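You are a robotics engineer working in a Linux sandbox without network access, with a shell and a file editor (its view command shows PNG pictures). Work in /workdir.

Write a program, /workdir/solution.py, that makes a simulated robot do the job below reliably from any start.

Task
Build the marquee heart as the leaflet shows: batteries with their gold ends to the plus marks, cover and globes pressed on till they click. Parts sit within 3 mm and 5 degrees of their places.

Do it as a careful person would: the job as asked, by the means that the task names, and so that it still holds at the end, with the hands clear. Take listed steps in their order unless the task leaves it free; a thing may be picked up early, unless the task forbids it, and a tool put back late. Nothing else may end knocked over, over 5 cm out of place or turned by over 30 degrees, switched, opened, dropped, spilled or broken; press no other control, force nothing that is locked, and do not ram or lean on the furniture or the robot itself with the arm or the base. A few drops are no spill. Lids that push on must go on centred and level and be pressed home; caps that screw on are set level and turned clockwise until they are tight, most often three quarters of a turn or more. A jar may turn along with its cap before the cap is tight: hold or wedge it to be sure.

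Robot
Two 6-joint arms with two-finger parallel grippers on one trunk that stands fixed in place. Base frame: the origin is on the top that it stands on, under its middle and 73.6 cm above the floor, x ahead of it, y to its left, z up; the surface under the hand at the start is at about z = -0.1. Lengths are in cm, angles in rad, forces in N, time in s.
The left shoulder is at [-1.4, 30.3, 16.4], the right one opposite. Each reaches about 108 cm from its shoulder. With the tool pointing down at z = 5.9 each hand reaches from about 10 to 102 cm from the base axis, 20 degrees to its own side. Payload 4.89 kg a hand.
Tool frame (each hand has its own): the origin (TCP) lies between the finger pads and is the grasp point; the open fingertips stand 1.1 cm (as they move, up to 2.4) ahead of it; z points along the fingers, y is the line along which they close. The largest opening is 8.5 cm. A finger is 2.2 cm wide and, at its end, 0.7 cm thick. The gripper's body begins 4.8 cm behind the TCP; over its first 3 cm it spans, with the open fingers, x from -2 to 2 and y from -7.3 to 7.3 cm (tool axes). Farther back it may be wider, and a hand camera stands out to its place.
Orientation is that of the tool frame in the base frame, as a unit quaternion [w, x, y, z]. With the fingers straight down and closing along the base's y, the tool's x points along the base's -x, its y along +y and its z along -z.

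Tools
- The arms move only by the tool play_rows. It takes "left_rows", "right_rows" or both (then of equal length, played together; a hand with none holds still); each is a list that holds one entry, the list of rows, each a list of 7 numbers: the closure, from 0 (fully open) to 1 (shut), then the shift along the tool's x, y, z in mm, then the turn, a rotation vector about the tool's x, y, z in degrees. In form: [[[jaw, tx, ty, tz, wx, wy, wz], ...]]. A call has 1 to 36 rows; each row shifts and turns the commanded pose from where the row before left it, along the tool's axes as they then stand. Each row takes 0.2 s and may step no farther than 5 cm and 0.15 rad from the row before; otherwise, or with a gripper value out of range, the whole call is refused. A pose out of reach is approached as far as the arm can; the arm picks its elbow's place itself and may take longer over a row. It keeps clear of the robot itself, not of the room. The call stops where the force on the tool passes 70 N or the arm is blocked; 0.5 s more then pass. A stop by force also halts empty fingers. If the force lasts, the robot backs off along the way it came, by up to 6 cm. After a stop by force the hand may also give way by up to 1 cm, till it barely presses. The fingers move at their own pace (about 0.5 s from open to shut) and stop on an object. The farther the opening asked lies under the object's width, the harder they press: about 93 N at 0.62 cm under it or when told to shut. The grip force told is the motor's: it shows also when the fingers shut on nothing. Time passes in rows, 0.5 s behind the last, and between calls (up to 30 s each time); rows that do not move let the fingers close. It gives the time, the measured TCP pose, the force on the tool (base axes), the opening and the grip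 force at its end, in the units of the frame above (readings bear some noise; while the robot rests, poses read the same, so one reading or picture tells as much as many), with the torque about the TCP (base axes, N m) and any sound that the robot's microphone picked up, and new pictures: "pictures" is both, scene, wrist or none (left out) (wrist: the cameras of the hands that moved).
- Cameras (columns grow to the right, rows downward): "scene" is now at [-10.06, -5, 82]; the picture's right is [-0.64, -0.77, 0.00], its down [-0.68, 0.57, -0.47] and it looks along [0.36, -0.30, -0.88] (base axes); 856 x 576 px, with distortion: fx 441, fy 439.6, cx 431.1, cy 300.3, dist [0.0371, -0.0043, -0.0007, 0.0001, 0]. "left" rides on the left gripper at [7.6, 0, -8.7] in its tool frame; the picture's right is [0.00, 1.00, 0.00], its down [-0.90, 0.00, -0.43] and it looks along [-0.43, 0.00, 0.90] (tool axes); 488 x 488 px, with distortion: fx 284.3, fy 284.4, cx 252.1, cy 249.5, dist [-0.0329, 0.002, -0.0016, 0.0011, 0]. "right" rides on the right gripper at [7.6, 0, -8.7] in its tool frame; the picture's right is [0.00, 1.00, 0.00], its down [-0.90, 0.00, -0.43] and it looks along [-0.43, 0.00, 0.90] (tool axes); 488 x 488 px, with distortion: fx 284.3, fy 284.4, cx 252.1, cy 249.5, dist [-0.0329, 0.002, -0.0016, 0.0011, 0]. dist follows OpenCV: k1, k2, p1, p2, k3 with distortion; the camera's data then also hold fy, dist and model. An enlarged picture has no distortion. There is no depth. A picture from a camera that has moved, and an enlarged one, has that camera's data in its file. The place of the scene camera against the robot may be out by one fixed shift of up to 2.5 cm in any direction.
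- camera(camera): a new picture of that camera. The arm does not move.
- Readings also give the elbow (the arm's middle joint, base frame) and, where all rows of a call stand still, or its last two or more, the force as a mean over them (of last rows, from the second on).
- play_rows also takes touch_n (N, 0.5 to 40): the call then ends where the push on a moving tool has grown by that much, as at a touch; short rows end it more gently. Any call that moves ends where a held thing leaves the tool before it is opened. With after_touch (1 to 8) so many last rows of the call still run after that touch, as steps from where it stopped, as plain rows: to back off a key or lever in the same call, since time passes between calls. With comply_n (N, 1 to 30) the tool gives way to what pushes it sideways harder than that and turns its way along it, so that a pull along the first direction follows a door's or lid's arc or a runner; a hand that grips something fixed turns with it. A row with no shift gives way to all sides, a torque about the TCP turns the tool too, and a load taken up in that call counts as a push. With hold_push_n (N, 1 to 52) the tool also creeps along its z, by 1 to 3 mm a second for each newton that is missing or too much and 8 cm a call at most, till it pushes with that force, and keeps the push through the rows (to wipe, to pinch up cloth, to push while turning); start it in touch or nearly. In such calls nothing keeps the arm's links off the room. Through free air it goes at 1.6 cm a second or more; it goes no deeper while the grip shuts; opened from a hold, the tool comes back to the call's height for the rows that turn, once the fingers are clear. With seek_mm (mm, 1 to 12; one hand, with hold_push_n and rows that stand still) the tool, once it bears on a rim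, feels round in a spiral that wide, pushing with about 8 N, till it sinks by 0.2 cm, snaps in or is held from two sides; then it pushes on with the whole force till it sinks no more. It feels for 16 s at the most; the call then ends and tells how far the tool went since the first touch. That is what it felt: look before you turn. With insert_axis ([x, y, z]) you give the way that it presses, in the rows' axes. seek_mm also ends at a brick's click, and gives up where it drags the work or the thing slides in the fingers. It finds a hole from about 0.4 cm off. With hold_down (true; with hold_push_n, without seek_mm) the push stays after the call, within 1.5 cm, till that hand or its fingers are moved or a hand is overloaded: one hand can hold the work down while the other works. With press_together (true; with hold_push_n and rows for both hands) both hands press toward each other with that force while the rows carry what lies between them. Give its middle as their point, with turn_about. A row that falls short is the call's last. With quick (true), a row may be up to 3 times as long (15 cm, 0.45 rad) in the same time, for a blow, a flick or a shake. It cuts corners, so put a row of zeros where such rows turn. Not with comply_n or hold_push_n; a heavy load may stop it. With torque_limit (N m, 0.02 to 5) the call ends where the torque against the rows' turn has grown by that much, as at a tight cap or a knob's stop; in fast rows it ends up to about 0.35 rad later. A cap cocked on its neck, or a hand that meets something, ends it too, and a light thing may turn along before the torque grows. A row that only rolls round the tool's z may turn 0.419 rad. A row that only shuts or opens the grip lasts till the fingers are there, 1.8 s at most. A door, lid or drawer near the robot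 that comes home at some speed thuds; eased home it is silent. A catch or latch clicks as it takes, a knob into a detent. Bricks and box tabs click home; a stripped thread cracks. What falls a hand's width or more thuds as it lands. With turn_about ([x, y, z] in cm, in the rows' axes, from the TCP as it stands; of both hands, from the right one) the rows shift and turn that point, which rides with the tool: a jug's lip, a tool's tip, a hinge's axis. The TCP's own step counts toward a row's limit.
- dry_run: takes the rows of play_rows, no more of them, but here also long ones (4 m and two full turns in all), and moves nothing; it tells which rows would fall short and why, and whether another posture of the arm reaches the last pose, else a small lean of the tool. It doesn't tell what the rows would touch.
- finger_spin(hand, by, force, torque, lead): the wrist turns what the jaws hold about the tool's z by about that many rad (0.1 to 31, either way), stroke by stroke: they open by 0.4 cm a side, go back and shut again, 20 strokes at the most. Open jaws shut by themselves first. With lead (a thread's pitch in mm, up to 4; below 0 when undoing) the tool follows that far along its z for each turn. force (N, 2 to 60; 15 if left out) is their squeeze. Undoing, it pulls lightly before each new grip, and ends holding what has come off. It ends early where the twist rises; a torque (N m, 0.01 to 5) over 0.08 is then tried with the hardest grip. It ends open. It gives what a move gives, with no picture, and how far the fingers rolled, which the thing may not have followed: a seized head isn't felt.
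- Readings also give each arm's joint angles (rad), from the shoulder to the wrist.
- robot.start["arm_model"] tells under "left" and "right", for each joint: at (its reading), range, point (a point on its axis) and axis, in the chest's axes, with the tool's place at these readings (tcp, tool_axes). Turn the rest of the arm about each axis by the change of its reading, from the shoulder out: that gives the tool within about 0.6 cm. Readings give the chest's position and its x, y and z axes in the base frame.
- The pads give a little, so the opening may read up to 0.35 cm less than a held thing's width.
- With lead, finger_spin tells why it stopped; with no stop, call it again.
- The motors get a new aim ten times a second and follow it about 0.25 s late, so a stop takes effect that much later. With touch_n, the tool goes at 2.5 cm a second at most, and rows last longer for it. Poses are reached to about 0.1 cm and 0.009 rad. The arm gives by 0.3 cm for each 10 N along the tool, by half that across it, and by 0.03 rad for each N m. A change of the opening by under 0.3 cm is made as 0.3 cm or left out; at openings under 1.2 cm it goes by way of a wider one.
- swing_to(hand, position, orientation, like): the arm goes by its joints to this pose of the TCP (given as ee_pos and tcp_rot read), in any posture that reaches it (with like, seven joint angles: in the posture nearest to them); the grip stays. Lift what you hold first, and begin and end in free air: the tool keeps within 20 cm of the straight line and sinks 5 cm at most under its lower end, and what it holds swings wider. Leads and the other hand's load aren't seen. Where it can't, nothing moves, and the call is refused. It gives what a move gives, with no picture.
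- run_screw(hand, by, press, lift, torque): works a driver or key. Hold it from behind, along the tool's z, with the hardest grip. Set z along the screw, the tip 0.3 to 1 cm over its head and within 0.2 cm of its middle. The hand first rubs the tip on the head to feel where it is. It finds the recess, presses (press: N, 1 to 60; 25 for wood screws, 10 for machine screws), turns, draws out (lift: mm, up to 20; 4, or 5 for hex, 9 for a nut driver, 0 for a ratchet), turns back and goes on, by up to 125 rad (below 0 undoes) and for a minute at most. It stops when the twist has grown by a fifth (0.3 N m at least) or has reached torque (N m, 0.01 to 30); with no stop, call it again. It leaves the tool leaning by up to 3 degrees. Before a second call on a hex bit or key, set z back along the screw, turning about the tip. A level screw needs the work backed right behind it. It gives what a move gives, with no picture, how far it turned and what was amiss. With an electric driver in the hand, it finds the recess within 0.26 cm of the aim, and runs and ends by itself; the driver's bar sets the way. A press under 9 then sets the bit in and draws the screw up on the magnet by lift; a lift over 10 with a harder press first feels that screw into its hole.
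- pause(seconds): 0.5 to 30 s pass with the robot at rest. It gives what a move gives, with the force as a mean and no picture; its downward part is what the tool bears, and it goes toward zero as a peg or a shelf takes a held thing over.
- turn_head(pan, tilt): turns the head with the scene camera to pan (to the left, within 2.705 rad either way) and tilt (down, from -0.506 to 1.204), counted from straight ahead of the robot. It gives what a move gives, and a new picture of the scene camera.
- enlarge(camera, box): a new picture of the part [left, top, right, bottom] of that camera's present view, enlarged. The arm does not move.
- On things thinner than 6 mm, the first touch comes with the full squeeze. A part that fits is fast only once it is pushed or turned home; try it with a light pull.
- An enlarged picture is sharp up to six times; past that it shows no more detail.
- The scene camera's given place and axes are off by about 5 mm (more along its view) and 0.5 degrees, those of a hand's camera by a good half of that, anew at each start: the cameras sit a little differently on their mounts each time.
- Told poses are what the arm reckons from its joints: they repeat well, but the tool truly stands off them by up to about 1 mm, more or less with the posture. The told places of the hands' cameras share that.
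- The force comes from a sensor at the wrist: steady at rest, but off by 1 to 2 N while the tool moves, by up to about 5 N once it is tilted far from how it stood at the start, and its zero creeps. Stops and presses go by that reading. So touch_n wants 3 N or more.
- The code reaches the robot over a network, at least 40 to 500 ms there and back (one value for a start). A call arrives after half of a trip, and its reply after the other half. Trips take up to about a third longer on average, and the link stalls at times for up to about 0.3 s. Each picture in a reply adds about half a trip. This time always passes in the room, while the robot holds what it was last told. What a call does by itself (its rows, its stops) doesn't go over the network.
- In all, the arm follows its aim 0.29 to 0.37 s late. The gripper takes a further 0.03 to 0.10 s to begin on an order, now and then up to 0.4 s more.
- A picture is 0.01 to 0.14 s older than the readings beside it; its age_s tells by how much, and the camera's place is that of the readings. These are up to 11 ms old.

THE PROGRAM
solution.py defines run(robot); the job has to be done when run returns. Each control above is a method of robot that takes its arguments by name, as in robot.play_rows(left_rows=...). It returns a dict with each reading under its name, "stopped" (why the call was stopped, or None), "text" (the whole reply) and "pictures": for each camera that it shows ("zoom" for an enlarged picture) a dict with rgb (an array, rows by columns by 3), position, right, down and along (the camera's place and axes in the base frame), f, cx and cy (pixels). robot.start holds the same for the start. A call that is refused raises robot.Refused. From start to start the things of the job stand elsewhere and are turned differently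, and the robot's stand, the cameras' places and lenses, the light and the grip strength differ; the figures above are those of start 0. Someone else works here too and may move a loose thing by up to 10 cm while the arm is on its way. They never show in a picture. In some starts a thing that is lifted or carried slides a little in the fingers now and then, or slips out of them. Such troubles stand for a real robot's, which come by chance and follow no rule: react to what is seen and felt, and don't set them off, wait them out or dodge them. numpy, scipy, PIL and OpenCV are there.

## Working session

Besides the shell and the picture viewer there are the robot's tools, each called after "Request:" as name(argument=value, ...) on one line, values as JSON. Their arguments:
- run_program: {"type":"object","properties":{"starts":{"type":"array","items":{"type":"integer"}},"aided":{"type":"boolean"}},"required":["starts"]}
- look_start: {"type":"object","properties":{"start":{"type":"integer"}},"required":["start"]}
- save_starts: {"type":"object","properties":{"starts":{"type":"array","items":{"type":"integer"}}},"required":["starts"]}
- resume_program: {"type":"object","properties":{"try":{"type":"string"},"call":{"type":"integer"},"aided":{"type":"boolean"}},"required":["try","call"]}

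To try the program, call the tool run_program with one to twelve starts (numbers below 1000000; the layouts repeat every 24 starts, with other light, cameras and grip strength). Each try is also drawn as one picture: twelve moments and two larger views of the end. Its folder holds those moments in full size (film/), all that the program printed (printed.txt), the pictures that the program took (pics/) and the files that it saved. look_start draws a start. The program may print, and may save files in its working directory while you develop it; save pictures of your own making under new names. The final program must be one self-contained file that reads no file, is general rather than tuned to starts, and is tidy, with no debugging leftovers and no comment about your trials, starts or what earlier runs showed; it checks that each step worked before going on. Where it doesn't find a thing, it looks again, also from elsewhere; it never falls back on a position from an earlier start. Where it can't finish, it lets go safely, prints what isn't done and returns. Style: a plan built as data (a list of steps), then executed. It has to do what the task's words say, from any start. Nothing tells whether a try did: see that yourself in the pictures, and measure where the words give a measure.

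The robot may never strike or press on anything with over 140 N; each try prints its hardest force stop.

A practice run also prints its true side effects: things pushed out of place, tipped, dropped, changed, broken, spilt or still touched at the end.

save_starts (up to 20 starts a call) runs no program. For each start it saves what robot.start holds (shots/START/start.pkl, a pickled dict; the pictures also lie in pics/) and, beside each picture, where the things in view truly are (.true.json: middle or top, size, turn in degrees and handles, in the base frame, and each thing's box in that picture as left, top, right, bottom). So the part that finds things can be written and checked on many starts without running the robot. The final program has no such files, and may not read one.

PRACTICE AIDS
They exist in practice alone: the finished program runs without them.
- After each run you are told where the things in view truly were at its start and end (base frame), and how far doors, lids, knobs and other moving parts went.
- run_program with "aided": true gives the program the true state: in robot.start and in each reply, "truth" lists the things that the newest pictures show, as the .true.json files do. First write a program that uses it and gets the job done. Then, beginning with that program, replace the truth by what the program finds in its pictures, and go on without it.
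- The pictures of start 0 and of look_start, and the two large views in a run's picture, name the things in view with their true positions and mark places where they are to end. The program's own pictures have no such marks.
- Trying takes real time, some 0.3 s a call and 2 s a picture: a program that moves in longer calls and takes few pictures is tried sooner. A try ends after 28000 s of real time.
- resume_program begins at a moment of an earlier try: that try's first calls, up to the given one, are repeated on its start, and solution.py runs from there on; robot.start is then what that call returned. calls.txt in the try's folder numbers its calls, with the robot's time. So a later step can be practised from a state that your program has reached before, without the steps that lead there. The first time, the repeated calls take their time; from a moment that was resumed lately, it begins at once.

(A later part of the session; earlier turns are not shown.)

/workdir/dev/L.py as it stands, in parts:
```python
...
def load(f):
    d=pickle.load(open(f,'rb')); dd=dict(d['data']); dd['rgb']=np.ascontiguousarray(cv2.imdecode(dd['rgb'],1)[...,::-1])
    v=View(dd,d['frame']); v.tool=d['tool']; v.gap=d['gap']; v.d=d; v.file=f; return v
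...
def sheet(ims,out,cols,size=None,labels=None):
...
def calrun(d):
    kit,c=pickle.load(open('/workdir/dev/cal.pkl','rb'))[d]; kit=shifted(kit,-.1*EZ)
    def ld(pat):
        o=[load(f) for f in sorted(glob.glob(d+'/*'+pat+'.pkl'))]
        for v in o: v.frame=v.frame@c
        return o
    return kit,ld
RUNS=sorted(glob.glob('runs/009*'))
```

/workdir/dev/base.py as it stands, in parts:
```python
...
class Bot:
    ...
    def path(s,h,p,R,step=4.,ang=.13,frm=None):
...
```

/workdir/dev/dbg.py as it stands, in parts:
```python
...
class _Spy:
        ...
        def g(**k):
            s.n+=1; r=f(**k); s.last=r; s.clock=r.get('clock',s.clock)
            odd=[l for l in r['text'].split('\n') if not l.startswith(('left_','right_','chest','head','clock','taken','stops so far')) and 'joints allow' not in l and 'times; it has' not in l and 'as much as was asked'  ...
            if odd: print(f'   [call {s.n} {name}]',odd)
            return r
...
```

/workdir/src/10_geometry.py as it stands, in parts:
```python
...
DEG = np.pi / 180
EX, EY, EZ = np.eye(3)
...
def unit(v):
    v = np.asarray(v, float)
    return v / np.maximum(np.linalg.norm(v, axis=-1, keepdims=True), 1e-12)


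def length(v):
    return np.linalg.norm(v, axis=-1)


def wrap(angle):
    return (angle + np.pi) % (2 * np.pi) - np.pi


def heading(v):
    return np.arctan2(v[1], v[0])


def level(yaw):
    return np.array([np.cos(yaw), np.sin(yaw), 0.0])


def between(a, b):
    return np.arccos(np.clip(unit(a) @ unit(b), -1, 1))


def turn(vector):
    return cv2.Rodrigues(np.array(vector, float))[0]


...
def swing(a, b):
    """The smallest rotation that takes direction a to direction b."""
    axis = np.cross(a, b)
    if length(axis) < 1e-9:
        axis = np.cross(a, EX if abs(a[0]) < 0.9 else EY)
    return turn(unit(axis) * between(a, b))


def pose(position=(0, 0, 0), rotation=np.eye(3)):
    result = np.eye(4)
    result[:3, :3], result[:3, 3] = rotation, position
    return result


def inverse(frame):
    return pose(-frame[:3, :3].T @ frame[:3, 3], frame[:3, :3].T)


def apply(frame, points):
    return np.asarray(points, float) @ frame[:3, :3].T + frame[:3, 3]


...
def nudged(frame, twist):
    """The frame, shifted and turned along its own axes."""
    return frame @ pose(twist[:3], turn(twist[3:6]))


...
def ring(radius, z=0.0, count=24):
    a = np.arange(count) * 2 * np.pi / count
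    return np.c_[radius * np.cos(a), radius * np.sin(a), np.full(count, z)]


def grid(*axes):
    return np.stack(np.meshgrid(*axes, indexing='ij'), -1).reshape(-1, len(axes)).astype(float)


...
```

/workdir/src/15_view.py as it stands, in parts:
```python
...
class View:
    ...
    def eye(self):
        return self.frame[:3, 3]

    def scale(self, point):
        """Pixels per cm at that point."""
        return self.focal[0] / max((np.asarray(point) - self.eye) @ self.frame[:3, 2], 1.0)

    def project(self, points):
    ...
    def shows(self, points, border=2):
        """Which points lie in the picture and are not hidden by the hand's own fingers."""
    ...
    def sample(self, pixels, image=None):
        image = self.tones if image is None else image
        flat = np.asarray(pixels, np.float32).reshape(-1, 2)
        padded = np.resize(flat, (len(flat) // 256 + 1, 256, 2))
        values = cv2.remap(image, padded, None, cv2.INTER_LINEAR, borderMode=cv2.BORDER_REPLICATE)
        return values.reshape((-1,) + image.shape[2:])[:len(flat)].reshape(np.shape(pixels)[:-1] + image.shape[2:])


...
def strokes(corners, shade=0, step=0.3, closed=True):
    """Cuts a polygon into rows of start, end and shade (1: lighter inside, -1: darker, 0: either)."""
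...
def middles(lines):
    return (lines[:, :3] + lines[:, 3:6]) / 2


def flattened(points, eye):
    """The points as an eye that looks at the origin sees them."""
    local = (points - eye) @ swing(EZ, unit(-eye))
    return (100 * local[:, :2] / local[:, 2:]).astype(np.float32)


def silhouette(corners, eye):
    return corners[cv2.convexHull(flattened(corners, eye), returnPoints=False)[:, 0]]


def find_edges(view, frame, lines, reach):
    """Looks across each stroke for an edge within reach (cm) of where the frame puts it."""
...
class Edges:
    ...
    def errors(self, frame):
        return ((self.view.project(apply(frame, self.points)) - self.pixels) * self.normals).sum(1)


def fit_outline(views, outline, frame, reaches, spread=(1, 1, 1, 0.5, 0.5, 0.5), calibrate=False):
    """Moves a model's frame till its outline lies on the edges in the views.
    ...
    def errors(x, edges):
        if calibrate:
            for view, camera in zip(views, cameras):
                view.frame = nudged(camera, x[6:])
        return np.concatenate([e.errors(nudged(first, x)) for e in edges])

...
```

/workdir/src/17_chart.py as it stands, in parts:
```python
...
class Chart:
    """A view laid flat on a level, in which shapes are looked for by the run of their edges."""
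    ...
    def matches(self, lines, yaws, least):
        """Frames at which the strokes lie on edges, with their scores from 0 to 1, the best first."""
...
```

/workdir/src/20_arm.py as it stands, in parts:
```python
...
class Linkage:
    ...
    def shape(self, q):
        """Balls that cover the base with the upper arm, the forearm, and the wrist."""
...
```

```bash
cd /workdir && cat > src/25_kit.py <<'E'
# ---------------------------------------------------------------- the kit

def mirrored(*points):
    return np.array(sorted({(x, side * y) for x, y in points for side in (1, -1)}), float)


def at_height(points, z):
    return np.c_[np.asarray(points, float)[:, :2], np.full(len(points), z)]


def rectangle(x, y, z=0.0):
    return at_height([(x, -y), (x, y), (-x, y), (-x, -y)], z)


def heart(radius, z):
    """The heart whose lobes have this radius; all such hearts run parallel."""
    lobe, flank = np.array([3.49, 5.392]), 134.3 * DEG
    angles = np.linspace(-np.arcsin(lobe[1] / radius), flank, 40)
    arc = lobe + radius * np.c_[np.cos(angles), np.sin(angles)]
    tip = (arc[-1] @ level(flank)[:2] / np.cos(flank), 0)
    return at_height(np.vstack([arc, tip, (arc * (1, -1))[:0:-1]]), z)


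def depth_in(polygon, points):
    """How far inside the polygon each of the flat points lies."""
    polygon = np.ascontiguousarray(polygon[:, :2], np.float32)
    return np.array([cv2.pointPolygonTest(polygon, (float(p[0]), float(p[1])), True) for p in points])


def plus_mark(centre):
    arm = at_height([(0.625, -0.16), (0.625, 0.16), (0.16, 0.16)], 0)
    return strokes(np.vstack([arm @ turn(k * np.pi / 2 * EZ).T for k in range(4)]) + centre, step=1)


SHELL_FLOOR, SHELL_RIM, BOX_TOP, LED_TIP, BOARD_THICKNESS = 0.42, 4.39, 2.33, 4.8, 0.9
RIM_OUTSIDE, RIM_INSIDE = heart(6.613, SHELL_RIM), heart(6.272, SHELL_RIM)
RIM_LINES = np.vstack([strokes(RIM_OUTSIDE, 0, 0.6), strokes(RIM_INSIDE, -1, 0.6)])
RIM_LINES[:len(RIM_LINES) // 2, 6] = 1
SLOTS = (-1.15, 1.15)
WHITE_POSTS = mirrored((4.83, 0), (5.17, 9.34), (-3.98, 4.0))
YELLOW_POSTS = mirrored((7.73, 4.73), (0.03, 8.03), (-8.0, 0))
POSTS = np.vstack([WHITE_POSTS, YELLOW_POSTS])

# Colours as the least and the most of each tone, counted from the shell's white.
WHITE = np.array([(-0.8, -0.09, -0.08), (0.9, 0.05, 0.07)])
YELLOW = np.array([(-1.4, 0.02, 0.37), (0.6, 0.24, 1.3)])
GOLD = np.array([(-1.4, 0.03, 0.15), (0.6, 0.4, 1.3)])
BLACK = np.array([(-2.5, -0.17, -0.17), (-0.4, 0.05, 0.07)])
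GREY = np.array([(-1.0, -0.14, -0.15), (0.4, 0.02, 0.0)])
RED = np.array([(-1.8, 0.35, -0.5), (0.3, 1.5, 0.3)])


def is_coloured(view, points, colour):
    tone = np.median(view.sample(view.project(points)), 0) - view.white
    return bool(((tone > colour[0]) & (tone < colour[1])).all())


def open_shell_outline(eye):
    lines = [RIM_LINES] + [plus_mark((x, -4.095, SHELL_FLOOR)) for x in SLOTS]
    for side in (1, -1):
        z = BOX_TOP if side * eye[1] < 2.968 else SHELL_FLOOR
        lines.append(strokes(at_height(side * np.array([(2, 2.968), (-2, 2.968)]), z), -1, 0.5, closed=False))
    return np.vstack(lines)


class Globe:
    """A ball with a neck. Its frame lies in the ball's middle; the neck points along -z."""
    radius, neck_radius, neck_end, hole_radius = 1.05, 0.7, 1.55, 0.39
    rest, span, cell = 1.05, 6.0, 0.15
    plan, yaws = strokes(ring(1.08, 0, 40)), (0.0,)

    def __init__(self, name, colour):
        self.name = name
        self.patches = [(ring(0.55, 0, 12), colour)]

    def outline(self, eye):
        near = self.radius ** 2 / length(eye)
        limb = ring(np.sqrt(self.radius ** 2 - near ** 2), near, 36) @ swing(EZ, unit(eye)).T
        mouth = ring(self.neck_radius, -self.neck_end)
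        neck = silhouette(np.vstack([mouth, ring(self.neck_radius, -0.75)]), eye)
        lines = []
        for own, other in ((limb, neck), (neck, limb)):
            cut = strokes(own, step=0.15)
            lines.append(cut[depth_in(flattened(other, eye), flattened(middles(cut), eye)) < -0.3])
        if unit(eye + self.neck_end * EZ)[2] < -0.35:
            lines.append(strokes(ring(self.hole_radius, -self.neck_end, 16)[::-1], -1))
        return np.vstack(lines)

    def guesses(self, views, frame):
        """Finds the ball first, and then the directions in which a neck fits best."""
        ball = lambda eye: strokes(ring(self.radius, 0.05, 36) @ swing(EZ, unit(eye)).T)
        centre = fit_outline(views, ball, frame, (0.5, 0.3, 0.15), (1, 1, 1, 0.01, 0.01, 0.01))[0][:3, 3]
        frames = [pose(centre, swing(EZ, axis)) for axis in all_round(120)]
        scores = [sum(edge_score(view, f, self.outline(apply(inverse(f), view.eye))) for view in views) for f in frames]
        return [frames[k] for k in np.argsort(scores)[:-4:-1]]


class Battery:
    """Its frame lies in its middle, with z toward the gold end."""
    name = 'battery'
    radius, half, band = 0.725, 2.4, 0.8
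    rest, span, cell = 0.725, 9.0, 0.15
    plan, yaws = strokes(rectangle(2.42, 0.74), step=0.15), np.arange(48) * 7.5 * DEG
    patches = [(grid((1.2, 1.6, 2), (-0.4, 0, 0.4), [0]), GOLD), (grid((0, -1, -2), (-0.4, 0, 0.4), [0]), BLACK)]

    def outline(self, eye):
        hull = silhouette(np.vstack([ring(self.radius, z, 32) for z in (-self.half, self.half)]), eye)
        band = strokes(ring(self.radius, self.band, 32))
        return np.vstack([strokes(hull, step=0.2), band[unit(middles(band)[:, :2]) @ unit(eye)[:2] > 0.4]])

    def guesses(self, views, frame):
        return [frame @ pose(rotation=turn((90 + tilt) * DEG * EY)) for tilt in (0, 18, -18)]


class Cover:
    """Its frame lies in the middle of its top, with y along its length."""
    name = 'cover'
    half = np.array([2.6, 3.25])
    rest, span, cell = 1.0, 11.0, 0.15
    plan, yaws = strokes(rectangle(*half), step=0.15), np.arange(36) * 5 * DEG
    patches = [(grid((-1.8, 0, 1.8), [y], [0]), GREY) for y in (-2.4, 2.4)]

    def outline(self, eye):
        return strokes(rectangle(*self.half))

    def guesses(self, views, frame):
        return [nudged(frame, (0, 0, z, 0, 0, 0)) for z in (0, 0.6, -0.6)]


class Face:
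    """Its frame lies on its top, over the kit's origin."""
    name = 'face'
    rest, span, cell = 1.0, 29.0, 0.45
    edge = heart(6.16, 0)
    plan, yaws = strokes(edge, step=0.5), np.arange(90) * 4 * DEG
    patches = [(ring(2, 0, 12) + (x, y, 0), RED) for x, y in ((-5, 0), (3, 6), (3, -6))]
    lines = np.vstack([plan] + [strokes(ring(0.47, 0, 10) + (x, y, 0)) for x, y in POSTS])

    def outline(self, eye):
        return self.lines

    def guesses(self, views, frame):
        return [nudged(frame, (0, 0, z, 0, 0, 0)) for z in (0, 0.8, -0.8)]


WHITE_GLOBE, YELLOW_GLOBE = Globe('white globe', WHITE), Globe('yellow globe', YELLOW)
BATTERY, COVER, FACE = Battery(), Cover(), Face()
SMALL_KINDS = (COVER, BATTERY, WHITE_GLOBE, YELLOW_GLOBE)


def fit_part(kind, views, frame):
    """The pose in which a part near that frame fits the views best, and the share of its outline found."""
    reaches = kind.span * np.array([0.06, 0.04, 0.02, 0.012, 0.012])
    fits = [fit_outline(views, kind.outline, guess, reaches) for guess in kind.guesses(views, frame)]
    return max(fits, key=lambda fit: fit[1])

E
cat >> src/10_geometry.py <<'E'

def all_round(count):
    """Directions spread evenly over the sphere."""
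    z, angle = 1 - (2 * np.arange(count) + 1) / count, np.arange(count) * np.pi * (3 - np.sqrt(5))
    return np.c_[np.sqrt(1 - z * z) * np.cos(angle), np.sqrt(1 - z * z) * np.sin(angle), z]

E
cat >> src/15_view.py <<'E'

def edge_score(view, frame, lines, reach=0.15):
    """How well the strokes part unlike tones: their length, counted for them or against them."""
    lines = lines[view.shows(apply(frame, middles(lines)))]
    a, b = view.project(apply(frame, lines[:, :3])), view.project(apply(frame, lines[:, 3:6]))
    across = reach * view.scale(frame[:3, 3]) * unit(b - a) @ np.array([[0.0, 1], [-1, 0]])
    contrast = length((view.sample((a + b) / 2 + across) - view.sample((a + b) / 2 - across)) * (0.5, 2, 2))
    return float(np.mean(np.tanh(contrast / 0.4))) if len(lines) else 0.0

E
cat > dev/t2.py <<'E'
from L import *
import time
out=[];ims=[];lab=[]
def draw(v,f,kind):
    im=v.rgb.copy(); l=kind.outline(apply(inverse(f),v.eye))
    for p in v.project(apply(f,middles(l))): cv2.circle(im,tuple(int(x) for x in p),3,(255,0,255),-1)
    return im
rng=np.random.default_rng(0)
for d in RUNS:
    kit,ld=calrun(d); th=list(pickle.load(open(d+'/things.pkl','rb')).values())
    for tag,kind in(('globe?',WHITE_GLOBE),('battery?',BATTERY),('cover?',COVER),('face',FACE)):
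        if len(sys.argv)>1 and sys.argv[1] not in tag: continue
        G={}
        for v in ld(tag): G.setdefault(tuple(v.d['target']),[]).append(v)
        for c,vs in G.items():
            if len(vs)<2: continue
            t=[t for t in th if tuple(t['centre'])==c][0]; t0=time.time()
            if kind is WHITE_GLOBE: f=pose(np.array(c)+rng.normal(0,.1,3))
            else:
                z=c[2]+{'battery':0,'cover':.5,'face':-1}[kind.name]
                f=Chart(vs[0],z,kind.cell).matches(kind.plan,kind.yaws,.2)[0][0]
                if kind is BATTERY:
                    a,b=[np.median(vs[0].sample(vs[0].project(apply(f,p))),0)[2] for p,_ in kind.patches]
                    if a<b: f=f@pose(rotation=turn(np.pi*EZ))
            f,sh=fit_part(kind,vs,f)
            tilt=between(f[:3,2],EZ)/DEG
            cc=apply(f,{'battery':(0,0,.05),'cover':(0,0,-.5),'face':(-.6,0,1),'white globe':(0,0,-.25)}[kind.name])
            out.append((kind.name,[v.file for v in vs],f,sh,cc-c,tilt,t['tilt'],time.time()-t0))
            if sh<.8 or length(cc-c)>.25 or (kind is not BATTERY and abs(tilt-t['tilt'])>4):
                print(vs[0].file[9:],round(sh,2),cc-c,round(tilt),t['tilt']); ims+=[draw(v,f,kind) for v in vs]; lab+=[vs[0].file[14:22]]*2
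pickle.dump(out,open('/tmp/fits.pkl','wb'))
for n in set(o[0] for o in out):
    r=[o for o in out if o[0]==n]; print(n,len(r),'share',np.percentile([o[3] for o in r],[0,10,50]),'err',np.mean([o[4] for o in r],0),np.std([o[4] for o in r],0),'t',np.mean([o[7] for o in r]))
if ims: sheet(ims[:48],'a',8,190,lab)
E
python3 dev/t2.py
```

```text
start0/v0066_batteryA.pkl 0.5 [ 0.06  0.03 -0.06] 84 2
start0/v0080_face.pkl 0.74 [-0.   -0.03  0.14] 5 5
start1/v0032_globeA.pkl 0.52 [ 0.04 -0.03  0.13] 99 90
start1/v0038_globeA.pkl 0.69 [0.08 0.09 0.12] 89 90
start1/v0073_batteryA.pkl 0.77 [ 0.04 -0.04  0.02] 105 15
start1/v0077_face.pkl 0.67 [-0.04 -0.01  0.14] 4 5
start10/v0076_batteryA.pkl 0.79 [-0.   -0.   -0.02] 89 0
start10/v0081_face.pkl 0.55 [-0.04  0.    0.13] 5 5
start13/v0068_batteryA.pkl 0.78 [-0.    0.03 -0.03] 89 0
start13/v0077_face.pkl 0.73 [-0.02  0.09  0.09] 4 4
start16/v0045_batteryA.pkl 0.64 [-0.01  0.   -0.05] 89 9
start16/v0073_batteryA.pkl 0.57 [-0.02 -0.01  0.03] 89 9
start16/v0068_coverA.pkl 0.65 [-0.02 -0.02 -0.13] 1 0
start16/v0079_face.pkl 0.63 [0.02 0.08 0.04] 0 0
start18/v0067_batteryA.pkl 0.76 [-0.06  0.05 -0.02] 89 99
start2/v0056_globeA.pkl 0.77 [-0.05  0.03 -0.04] 84 90
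start2/v0062_batteryA.pkl 0.76 [-0.02  0.06 -0.02] 89 9
start2/v0076_face.pkl 0.62 [-0.03 -0.05  0.09] 3 3
start3/v0034_batteryA.pkl 0.62 [-0.    0.06 -0.  ] 91 9
start3/v0070_batteryA.pkl 0.67 [-0.02 -0.01  0.  ] 89 9
start4/v0033_globeA.pkl 0.85 [0.   0.02 0.2 ] 97 90
start4/v0042_globeA.pkl 0.71 [-0.03 -0.07  0.09] 89 90
start4/v0055_globeA.pkl 0.54 [ 0.04  0.07 -0.07] 106 90
start4/v0079_batteryA.pkl 0.76 [0.07 0.03 0.12] 90 9
start4/v0083_face.pkl 0.66 [0.02 0.   0.03] 4 5
start5/v0031_globeA.pkl 0.78 [0.11 0.01 0.06] 85 90
start5/v0037_globeA.pkl 0.64 [ 0.08 -0.08  0.12] 98 90
start5/v0055_globeA.pkl 0.47 [-0.   -0.11 -0.22] 90 90
start5/v0076_face.pkl 0.67 [0.02 0.05 0.1 ] 0 0
start7/v0032_globeA.pkl 0.76 [0.04 0.04 0.01] 93 90
start7/v0057_batteryA.pkl 0.73 [ 0.05 -0.01 -0.09] 89 9
start7/v0068_batteryA.pkl 0.69 [ 0.01  0.01 -0.01] 88 9
start7/v0074_coverA.pkl 0.73 [-0.02  0.04 -0.21] 6 0
start7/v0080_face.pkl 0.67 [0.03 0.06 0.01] 5 5
start8/v0065_batteryA.pkl 0.52 [ 5.07  2.69 -0.08] 77 3
start8/v0071_batteryA.pkl 0.13 [-0.03  0.02  0.07] 89 9
start8/v0075_face.pkl 0.58 [-0.05 -0.05  0.16] 4 4
cover 12 share [0.65 0.74 0.86] err [ 0.02 -0.01 -0.09] [0.04 0.04 0.05] t 0.11066848039627075
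battery 24 share [0.13 0.53 0.77] err [ 0.23  0.12 -0.02] [1.01 0.54 0.05] t 0.1540968914826711
white globe 65 share [0.47 0.76 0.98] err [0.02 0.01 0.01] [0.05 0.04 0.06] t 0.6245031356811523
face 10 share [0.55 0.58 0.66] err [-0.01  0.02  0.09] [0.03 0.05 0.05] t 0.20361044406890869
```

```bash
cd /workdir && cat > dev/dims.py <<'E'
from L import *
out=pickle.load(open('/tmp/fits.pkl','rb')); cal=pickle.load(open('dev/cal.pkl','rb'))
def ldv(f):
    v=load(f); v.frame=v.frame@cal[os.path.dirname(f)][1]; return v
def gl(p):
    r=length(p); ball=(np.abs(r-WHITE_GLOBE.radius)<.012); rad=unit(p*(1,1,0)); hole=(np.abs(length(p[:,:2])-.385)<.02)&~ball; neck=~ball&~hole
    return dict(R=unit(p)*ball[:,None],neck_top=rad*(neck*(p[:,2]+1.55)/.8)[:,None],neck_bot=rad*(neck*(1-(p[:,2]+1.55)/.8))[:,None],end=-EZ*(p[:,2:]<-1.54),hole=rad*hole[:,None])
def ba(p): return dict(R=unit(p*(1,1,0)),half=EZ*np.sign(p[:,2:])*(np.abs(p[:,2:])>BATTERY.half-.01),band=EZ*(np.abs(p[:,2:]-BATTERY.band)<1e-4))
def co(p): return dict(x=EX*p/2.6,y=EY*p/3.25)
def fa(p):
    d=p[:,None,:2]-POSTS; k=length(d).argmin(1); d=d[np.arange(len(p)),k]; h=(length(d)<.6)[:,None]
    m=middles(FACE.plan); j=length(p[:,None]-m).argmin(1); n=np.cross(unit(FACE.plan[j,3:6]-FACE.plan[j,:3]),EZ)
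    o=dict(hole=np.c_[unit(d),np.zeros(len(p))]*h,R=n*~h,sx=EX*p*~h/10,sy=EY*p*~h/10)
    for i in range(10): o[f'x{i}']=EX*h*(k==i)[:,None]; o[f'y{i}']=EY*h*(k==i)[:,None]
    return o
for kind,fn in((WHITE_GLOBE,gl),(BATTERY,ba),(COVER,co),(FACE,fa)):
    J=[];b=[]
    for o in out:
        if o[0]!=kind.name or o[3]<.5 or length(o[4])>.3: continue
        f=o[2]; E=[find_edges(v,f,kind.outline(apply(inverse(f),v.eye)),kind.span*.014) for v in map(ldv,o[1])]; P=[e.points for e in E]; B=[fn(p) for p in P]; names=list(B[0])
        def res(x):
            for e,p,bb in zip(E,P,B): e.points=p+sum(x[6+i]*bb[n] for i,n in enumerate(names))
            return np.concatenate([e.errors(nudged(f,x))*e.found for e in E])
        x=np.zeros(6+len(names)); r0=res(x); j=np.array([res(x+1e-4*s)-r0 for s in np.eye(len(x))]).T/1e-4
        w=1/(1+(r0/.08)**2); j*=w[:,None]; r0=r0*w
        j=np.vstack([j,np.eye(len(x))[:6]*.3]); r0=np.r_[r0,np.zeros(6)]
        Q=np.linalg.qr(j[:,:6])[0]; J.append(j[:,6:]-Q@(Q.T@j[:,6:])); b.append(r0-Q@(Q.T@r0))
    J=np.vstack(J);b=np.hstack(b); dx=-np.linalg.solve(J.T@J+.01*np.eye(J.shape[1]),J.T@b); print(kind.name,round(b.std(),4),round((b+J@dx).std(),4),dict(zip(names,np.round(dx,3).tolist())))
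print(POSTS.tolist()); print(RIM_OUTSIDE[:,0].min(),RIM_INSIDE[:,0].min())
E
python3 dev/dims.py
```

```text
white globe 0.0114 0.0111 {'R': -0.003, 'neck_top': 0.003, 'neck_bot': -0.001, 'end': 0.005, 'hole': -0.015}
battery 0.0181 0.0167 {'R': -0.016, 'half': 0.007, 'band': -0.01}
cover 0.0152 0.0136 {'x': -0.015, 'y': 0.001}
face 0.0252 0.017 {'hole': -0.062, 'R': 0.013, 'sx': 0.015, 'sy': 0.007, 'x0': 0.012, 'y0': -0.023, 'x1': 0.014, 'y1': 0.016, 'x2': 0.039, 'y2': 0.0, 'x3': 0.025, 'y3': -0.026, 'x4': 0.038, 'y4': 0.023, 'x5': -0.001, 'y5': 0.006, 'x6': 0.024, 'y6': -0.012, 'x7': 0.03, 'y7': 0.016, 'x8': 0.032, 'y8': -0.019, 'x9': 0.036, 'y9': 0.01}
[[-3.98, -4.0], [-3.98, 4.0], [4.83, 0.0], [5.17, -9.34], [5.17, 9.34], [-8.0, 0.0], [0.03, -8.03], [0.03, 8.03], [7.73, -4.73], [7.73, 4.73]]
-11.503966252711741 -11.015718061251324
```

View /workdir/pics/a.png

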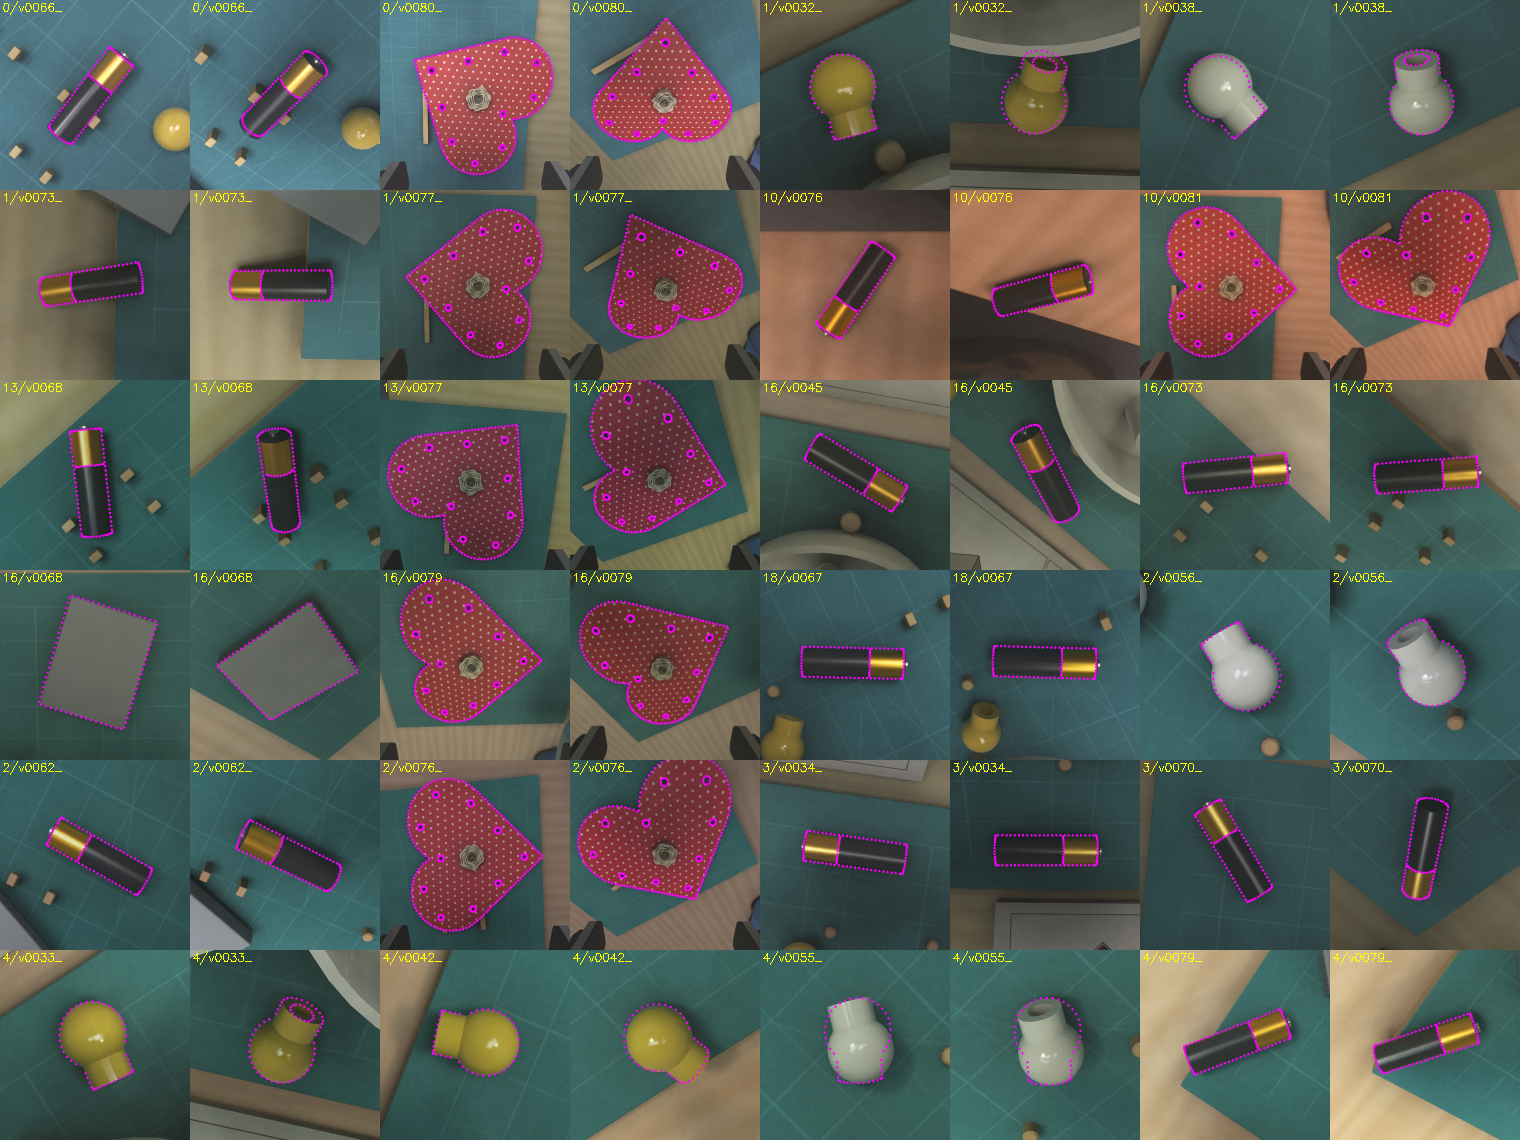

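```bash
cd /workdir && sed -i 's/1.05, 0.7, 1.55, 0.39/1.05, 0.7, 1.55, 0.375/; s/radius, half, band = 0.725, 2.4, 0.8/radius, half, band = 0.715, 2.405, 0.79/; s/heart(6.16, 0)/heart(6.175, 0)/; s/ring(0.47, 0, 10)/ring(0.41, 0, 10)/; s/half = np.array(\[2.6, 3.25\])/half = np.array([2.59, 3.25])/; s/134.3 \* DEG/134.25 * DEG/' src/25_kit.py
sed -i 's/mirrored((4.83, 0), (5.17, 9.34), (-3.98, 4.0))/mirrored((4.85, 0), (5.19, 9.35), (-3.97, 4.01))/; s/mirrored((7.73, 4.73), (0.03, 8.03), (-8.0, 0))/mirrored((7.75, 4.74), (0.05, 8.04), (-8.0, 0))/' src/25_kit.py
cat > dev/t.py <<'E'
from L import *
import json
for s in range(24):
    th={}
    for f in glob.glob(f'shots/{s}/pics/*.true.json'):
        for t in json.load(open(f))['things']: th[t['name']]=t
    d=pickle.load(open(f'shots/{s}/start.pkl','rb'))
    b=th['project board']; l=th.get('marquee heart leaflet'); y=(b['yaw']+90)*DEG; y=wrap(2*y)/2; kit=pose(np.r_[b['centre'][:2],0]+level(y),turn(y*EZ))
    sc=d['pictures']['scene']; g=sc['position']-sc['along']*sc['position'][2]/sc['along'][2]
    print(s,kit[:2,3],round(y/DEG),l and (apply(inverse(kit),l['centre'])[:2],l['yaw']-b['yaw']),'gaze',g[:2],d['left_ee_pos'],d['right_ee_pos'],[n for n in th if n.split()[-1] not in 'board leaflet globe battery cover face shell shorts'])
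print(np.array(d['arm_model']['right']['range']))
ims=[]
for d in RUNS[:6]:
    kit,ld=calrun(d); th=list(pickle.load(open(d+'/things.pkl','rb')).values()); l=[t for t in th if 'leaflet' in t['name']][0]; c=apply(inverse(kit),l['centre'])
    v=ld('high')[0]; im=v.rgb.copy()
    P=np.array([(16.2,-21,-.6),(31.1,-21,25.2),(31.1,21,25.2),(16.2,21,-.6)])+(c[0]-25.8,c[1],0)
    for p in v.project(apply(kit,middles(strokes(P,0,1)))): cv2.circle(im,tuple(int(x) for x in p),1,(255,0,255),-1)
    ims.append(im)
sheet(ims,'a',3)
E
python3 dev/t.py
```

```text
Traceback (most recent call last):
  File "/workdir/dev/t.py", line 8, in <module>
    b=th['project board']; l=th.get('marquee heart leaflet'); y=(b['yaw']+90)*DEG; y=wrap(2*y)/2; kit=pose(np.r_[b['centre'][:2],0]+level(y),turn(y*EZ))
      ~~^^^^^^^^^^^^^^^^^
KeyError: 'project board'
```

View /workdir/pics/a.png

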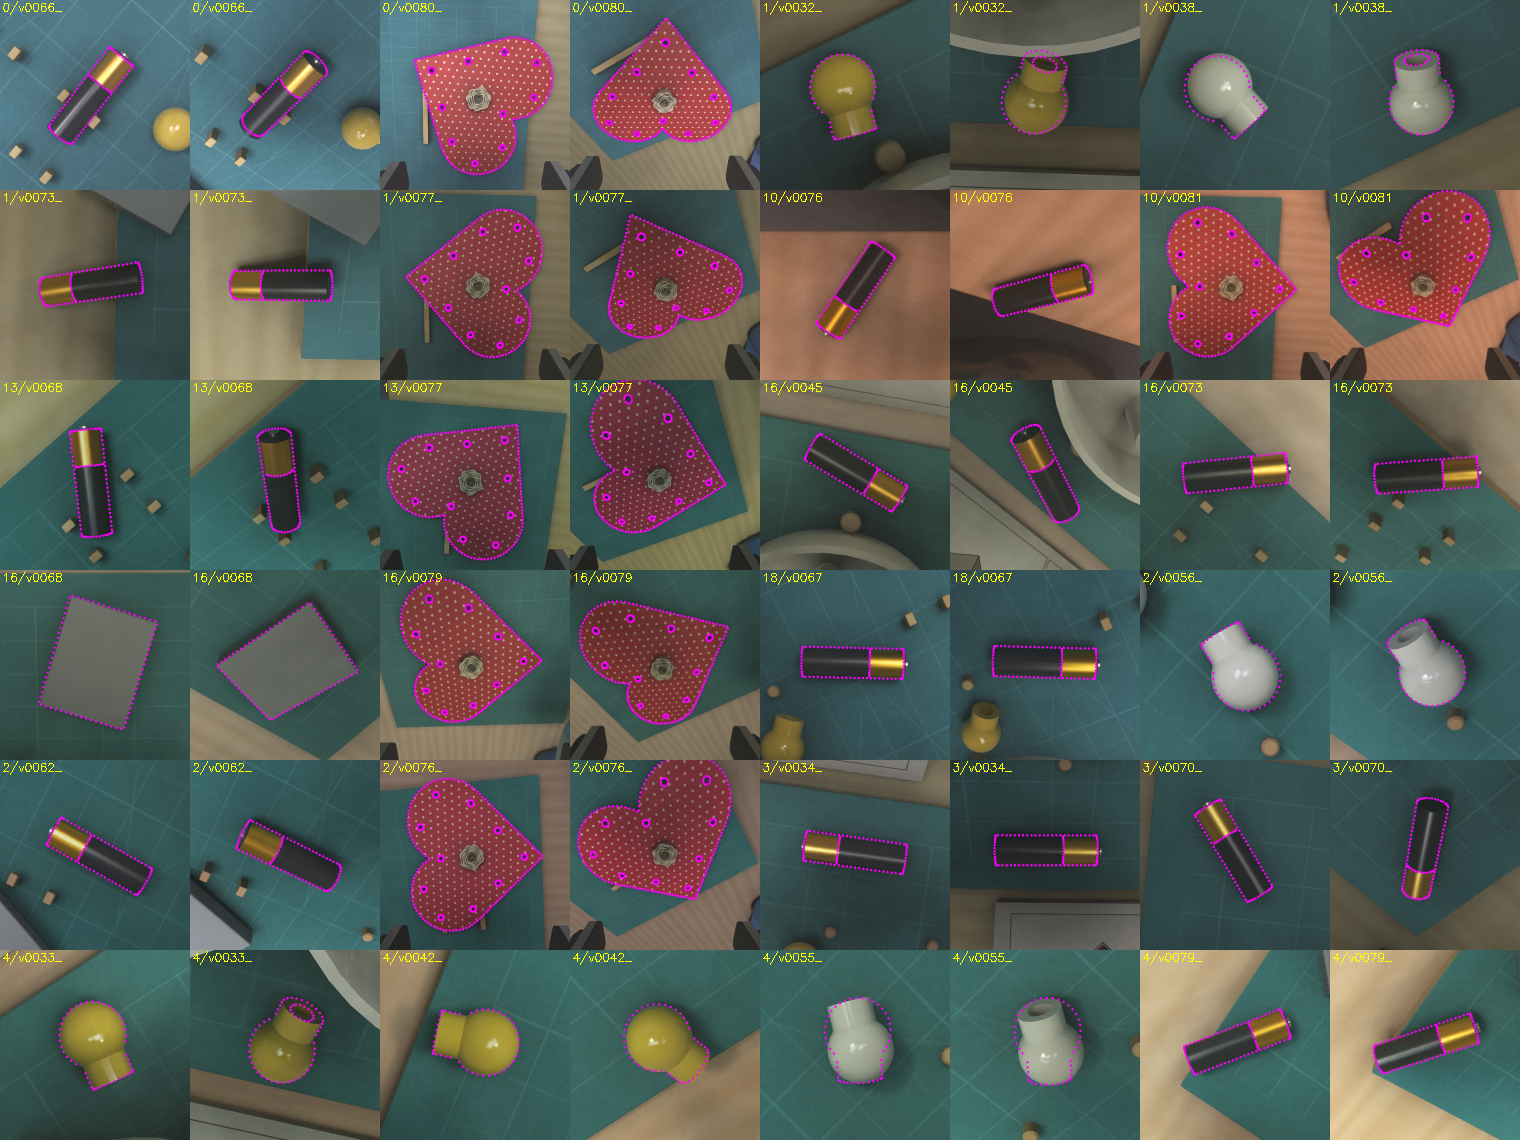

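```bash
cd /workdir && cat > dev/t.py <<'E'
from L import *
ims=[]
for d in RUNS:
    s=d.split('start')[1]; st=pickle.load(open(f'shots/{s}/start.pkl','rb'))
    kit,ld=calrun(d); th=list(pickle.load(open(d+'/things.pkl','rb')).values()); l=[t for t in th if 'leaflet' in t['name']][0]; c=apply(inverse(kit),l['centre'])
    sc=st['pictures']['scene']; g=sc['position']-sc['along']*sc['position'][2]/sc['along'][2]
    print(s,kit[:2,3],c[:2],round(l['yaw']+90-heading(kit[:3,0])/DEG,1),'gaze',g[:2],st['left_ee_pos'],st['right_ee_pos'],[(t['name'],apply(inverse(kit),t['centre']).round()) for t in th if t['name'].split()[-1] not in 'board leaflet globe battery cover face shell'])
    v=ld('high')[0]; im=v.rgb.copy()
    P=np.array([(16.2,-21,-.6),(31.1,-21,25.2),(31.1,21,25.2),(16.2,21,-.6)])+(c[0]-25.8,c[1],0)
    for p in v.project(apply(kit,middles(strokes(P,0,1)))): cv2.circle(im,tuple(int(x) for x in p),1,(255,0,255),-1)
    ims.append(im)
sheet(ims[2:5],'a',3)
print(np.array(st['arm_model']['right']['range']).T)
E
python3 dev/t.py
```

```text
0 [ 32.27 -46.86] [25.76  0.05] 0.4 gaze [ 23.22 -33.  ] [47.41, -0.16, 29.27] [20.7, -92.43, 30.38] [('blue shorts', array([-22.,  62.,   2.]))]
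1 [ 33.07 -45.16] [27.01  0.41] 0.8 gaze [ 27.95 -27.81] [38.5, -5.16, 32.86] [34.34, -50.85, 29.7] [('blue shorts', array([-23.,  62.,   2.]))]
10 [ 35.42 -40.75] [25.78  0.  ] 0.2 gaze [ 15.69 -34.15] [56.1, -1.2, 33.61] [20.83, -91.51, 33.77] [('blue shorts', array([-22.,  62.,   2.]))]
13 [ 31.25 -48.81] [26.33  5.23] -0.7 gaze [ 22.35 -31.19] [47.39, -3.49, 25.39] [20.67, -92.59, 27.84] [('blue shorts', array([-22.,  62.,   2.]))]
16 [38.34  4.64] [26.14 -0.81] 1.3 gaze [36.13  6.49] [55.7, 6.79, 34.15] [50.24, -39.85, 26.86] [('blue shorts', array([-22.,  62.,   2.]))]
18 [32.9   4.41] [25.8   0.14] 0.6 gaze [27.11  2.28] [56.04, 2.85, 34.6] [51.99, -38.14, 31.92] [('blue shorts', array([-23.,  62.,   2.]))]
2 [ 41.44 -43.33] [26.28 -0.02] -1.3 gaze [ 27.97 -53.17] [47.14, -5.7, 28.39] [43.18, -50.77, 30.76] []
3 [35.06  9.71] [25.74 -0.1 ] -0.1 gaze [28.25  9.03] [60.26, 20.44, 30.53] [58.83, -33.52, 28.54] [('blue shorts', array([-22.,  62.,   2.]))]
4 [ 31.25 -46.7 ] [26.2  -2.92] -0.5 gaze [ 27.74 -44.98] [47.33, -3.92, 26.33] [20.62, -93.01, 28.65] [('blue shorts', array([-22.,  62.,   2.]))]
5 [ 43.34 -42.04] [25.75  0.17] 0.1 gaze [ 30.77 -43.48] [38.35, -6.27, 30.5] [42.24, -48.31, 27.25] [('blue shorts', array([-23.,  62.,   2.]))]
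7 [ 30.68 -49.95] [26.74 -1.55] -0.9 gaze [ 30.66 -45.57] [38.34, -6.07, 32.49] [20.78, -91.67, 34.68] [('blue shorts', array([-22.,  62.,   2.]))]
8 [ 35.84 -41.31] [26.97 -1.56] -0.1 gaze [ 44.39 -30.33] [38.65, -4.38, 31.92] [20.78, -91.83, 30.45] [('blue shorts', array([-22.,  62.,   2.]))]
[[-2.97 -1.66  0.    0.03 -1.15 -2.97 -3.05]
 [ 2.97  1.95  0.    2.86  4.76  2.97  3.05]]
```

View /workdir/pics/a.png

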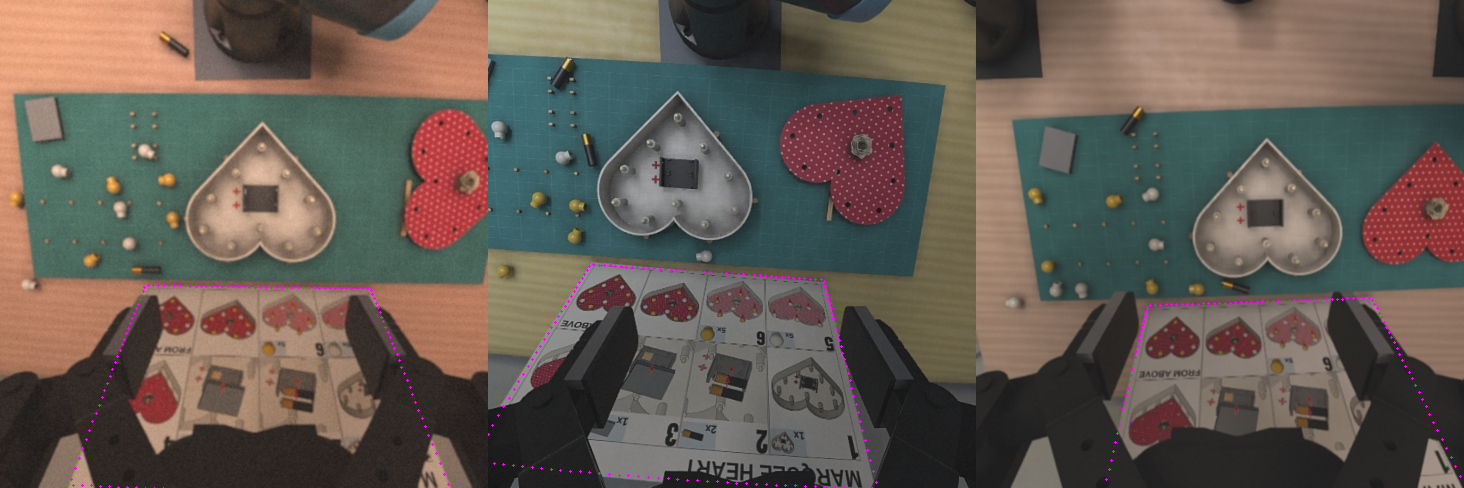

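```bash
cd /workdir && cat > dev/t.py <<'E'
from L import *
out=pickle.load(open('/tmp/fits.pkl','rb')); cal=pickle.load(open('dev/cal.pkl','rb'))
ims=[]
for o in [o for o in out if o[0]=='face'][:3]:
    for fn in o[1]:
        v=load(fn); v.frame=v.frame@cal[os.path.dirname(fn)][1]; f=o[2]
        c=v.project(apply(f,(.4,0,1.2))).astype(int); im=cv2.resize(v.rgb[c[1]-50:c[1]+50,c[0]-50:c[0]+50],None,fx=2.5,fy=2.5,interpolation=cv2.INTER_CUBIC)
        for r,z,col in((1.8,1.2,(255,0,255)),(.1,2.,(0,0,255)),(1.8,0,(0,255,0))):
            for p in v.project(apply(f,ring(r,z)+(.4,0,0))): cv2.circle(im,tuple(int(x) for x in (p-c+50.5)*2.5),1,col,-1)
        ims.append(im)
sheet(ims,'a',6)
E
python3 dev/t.py
```

```text
(no output)
```

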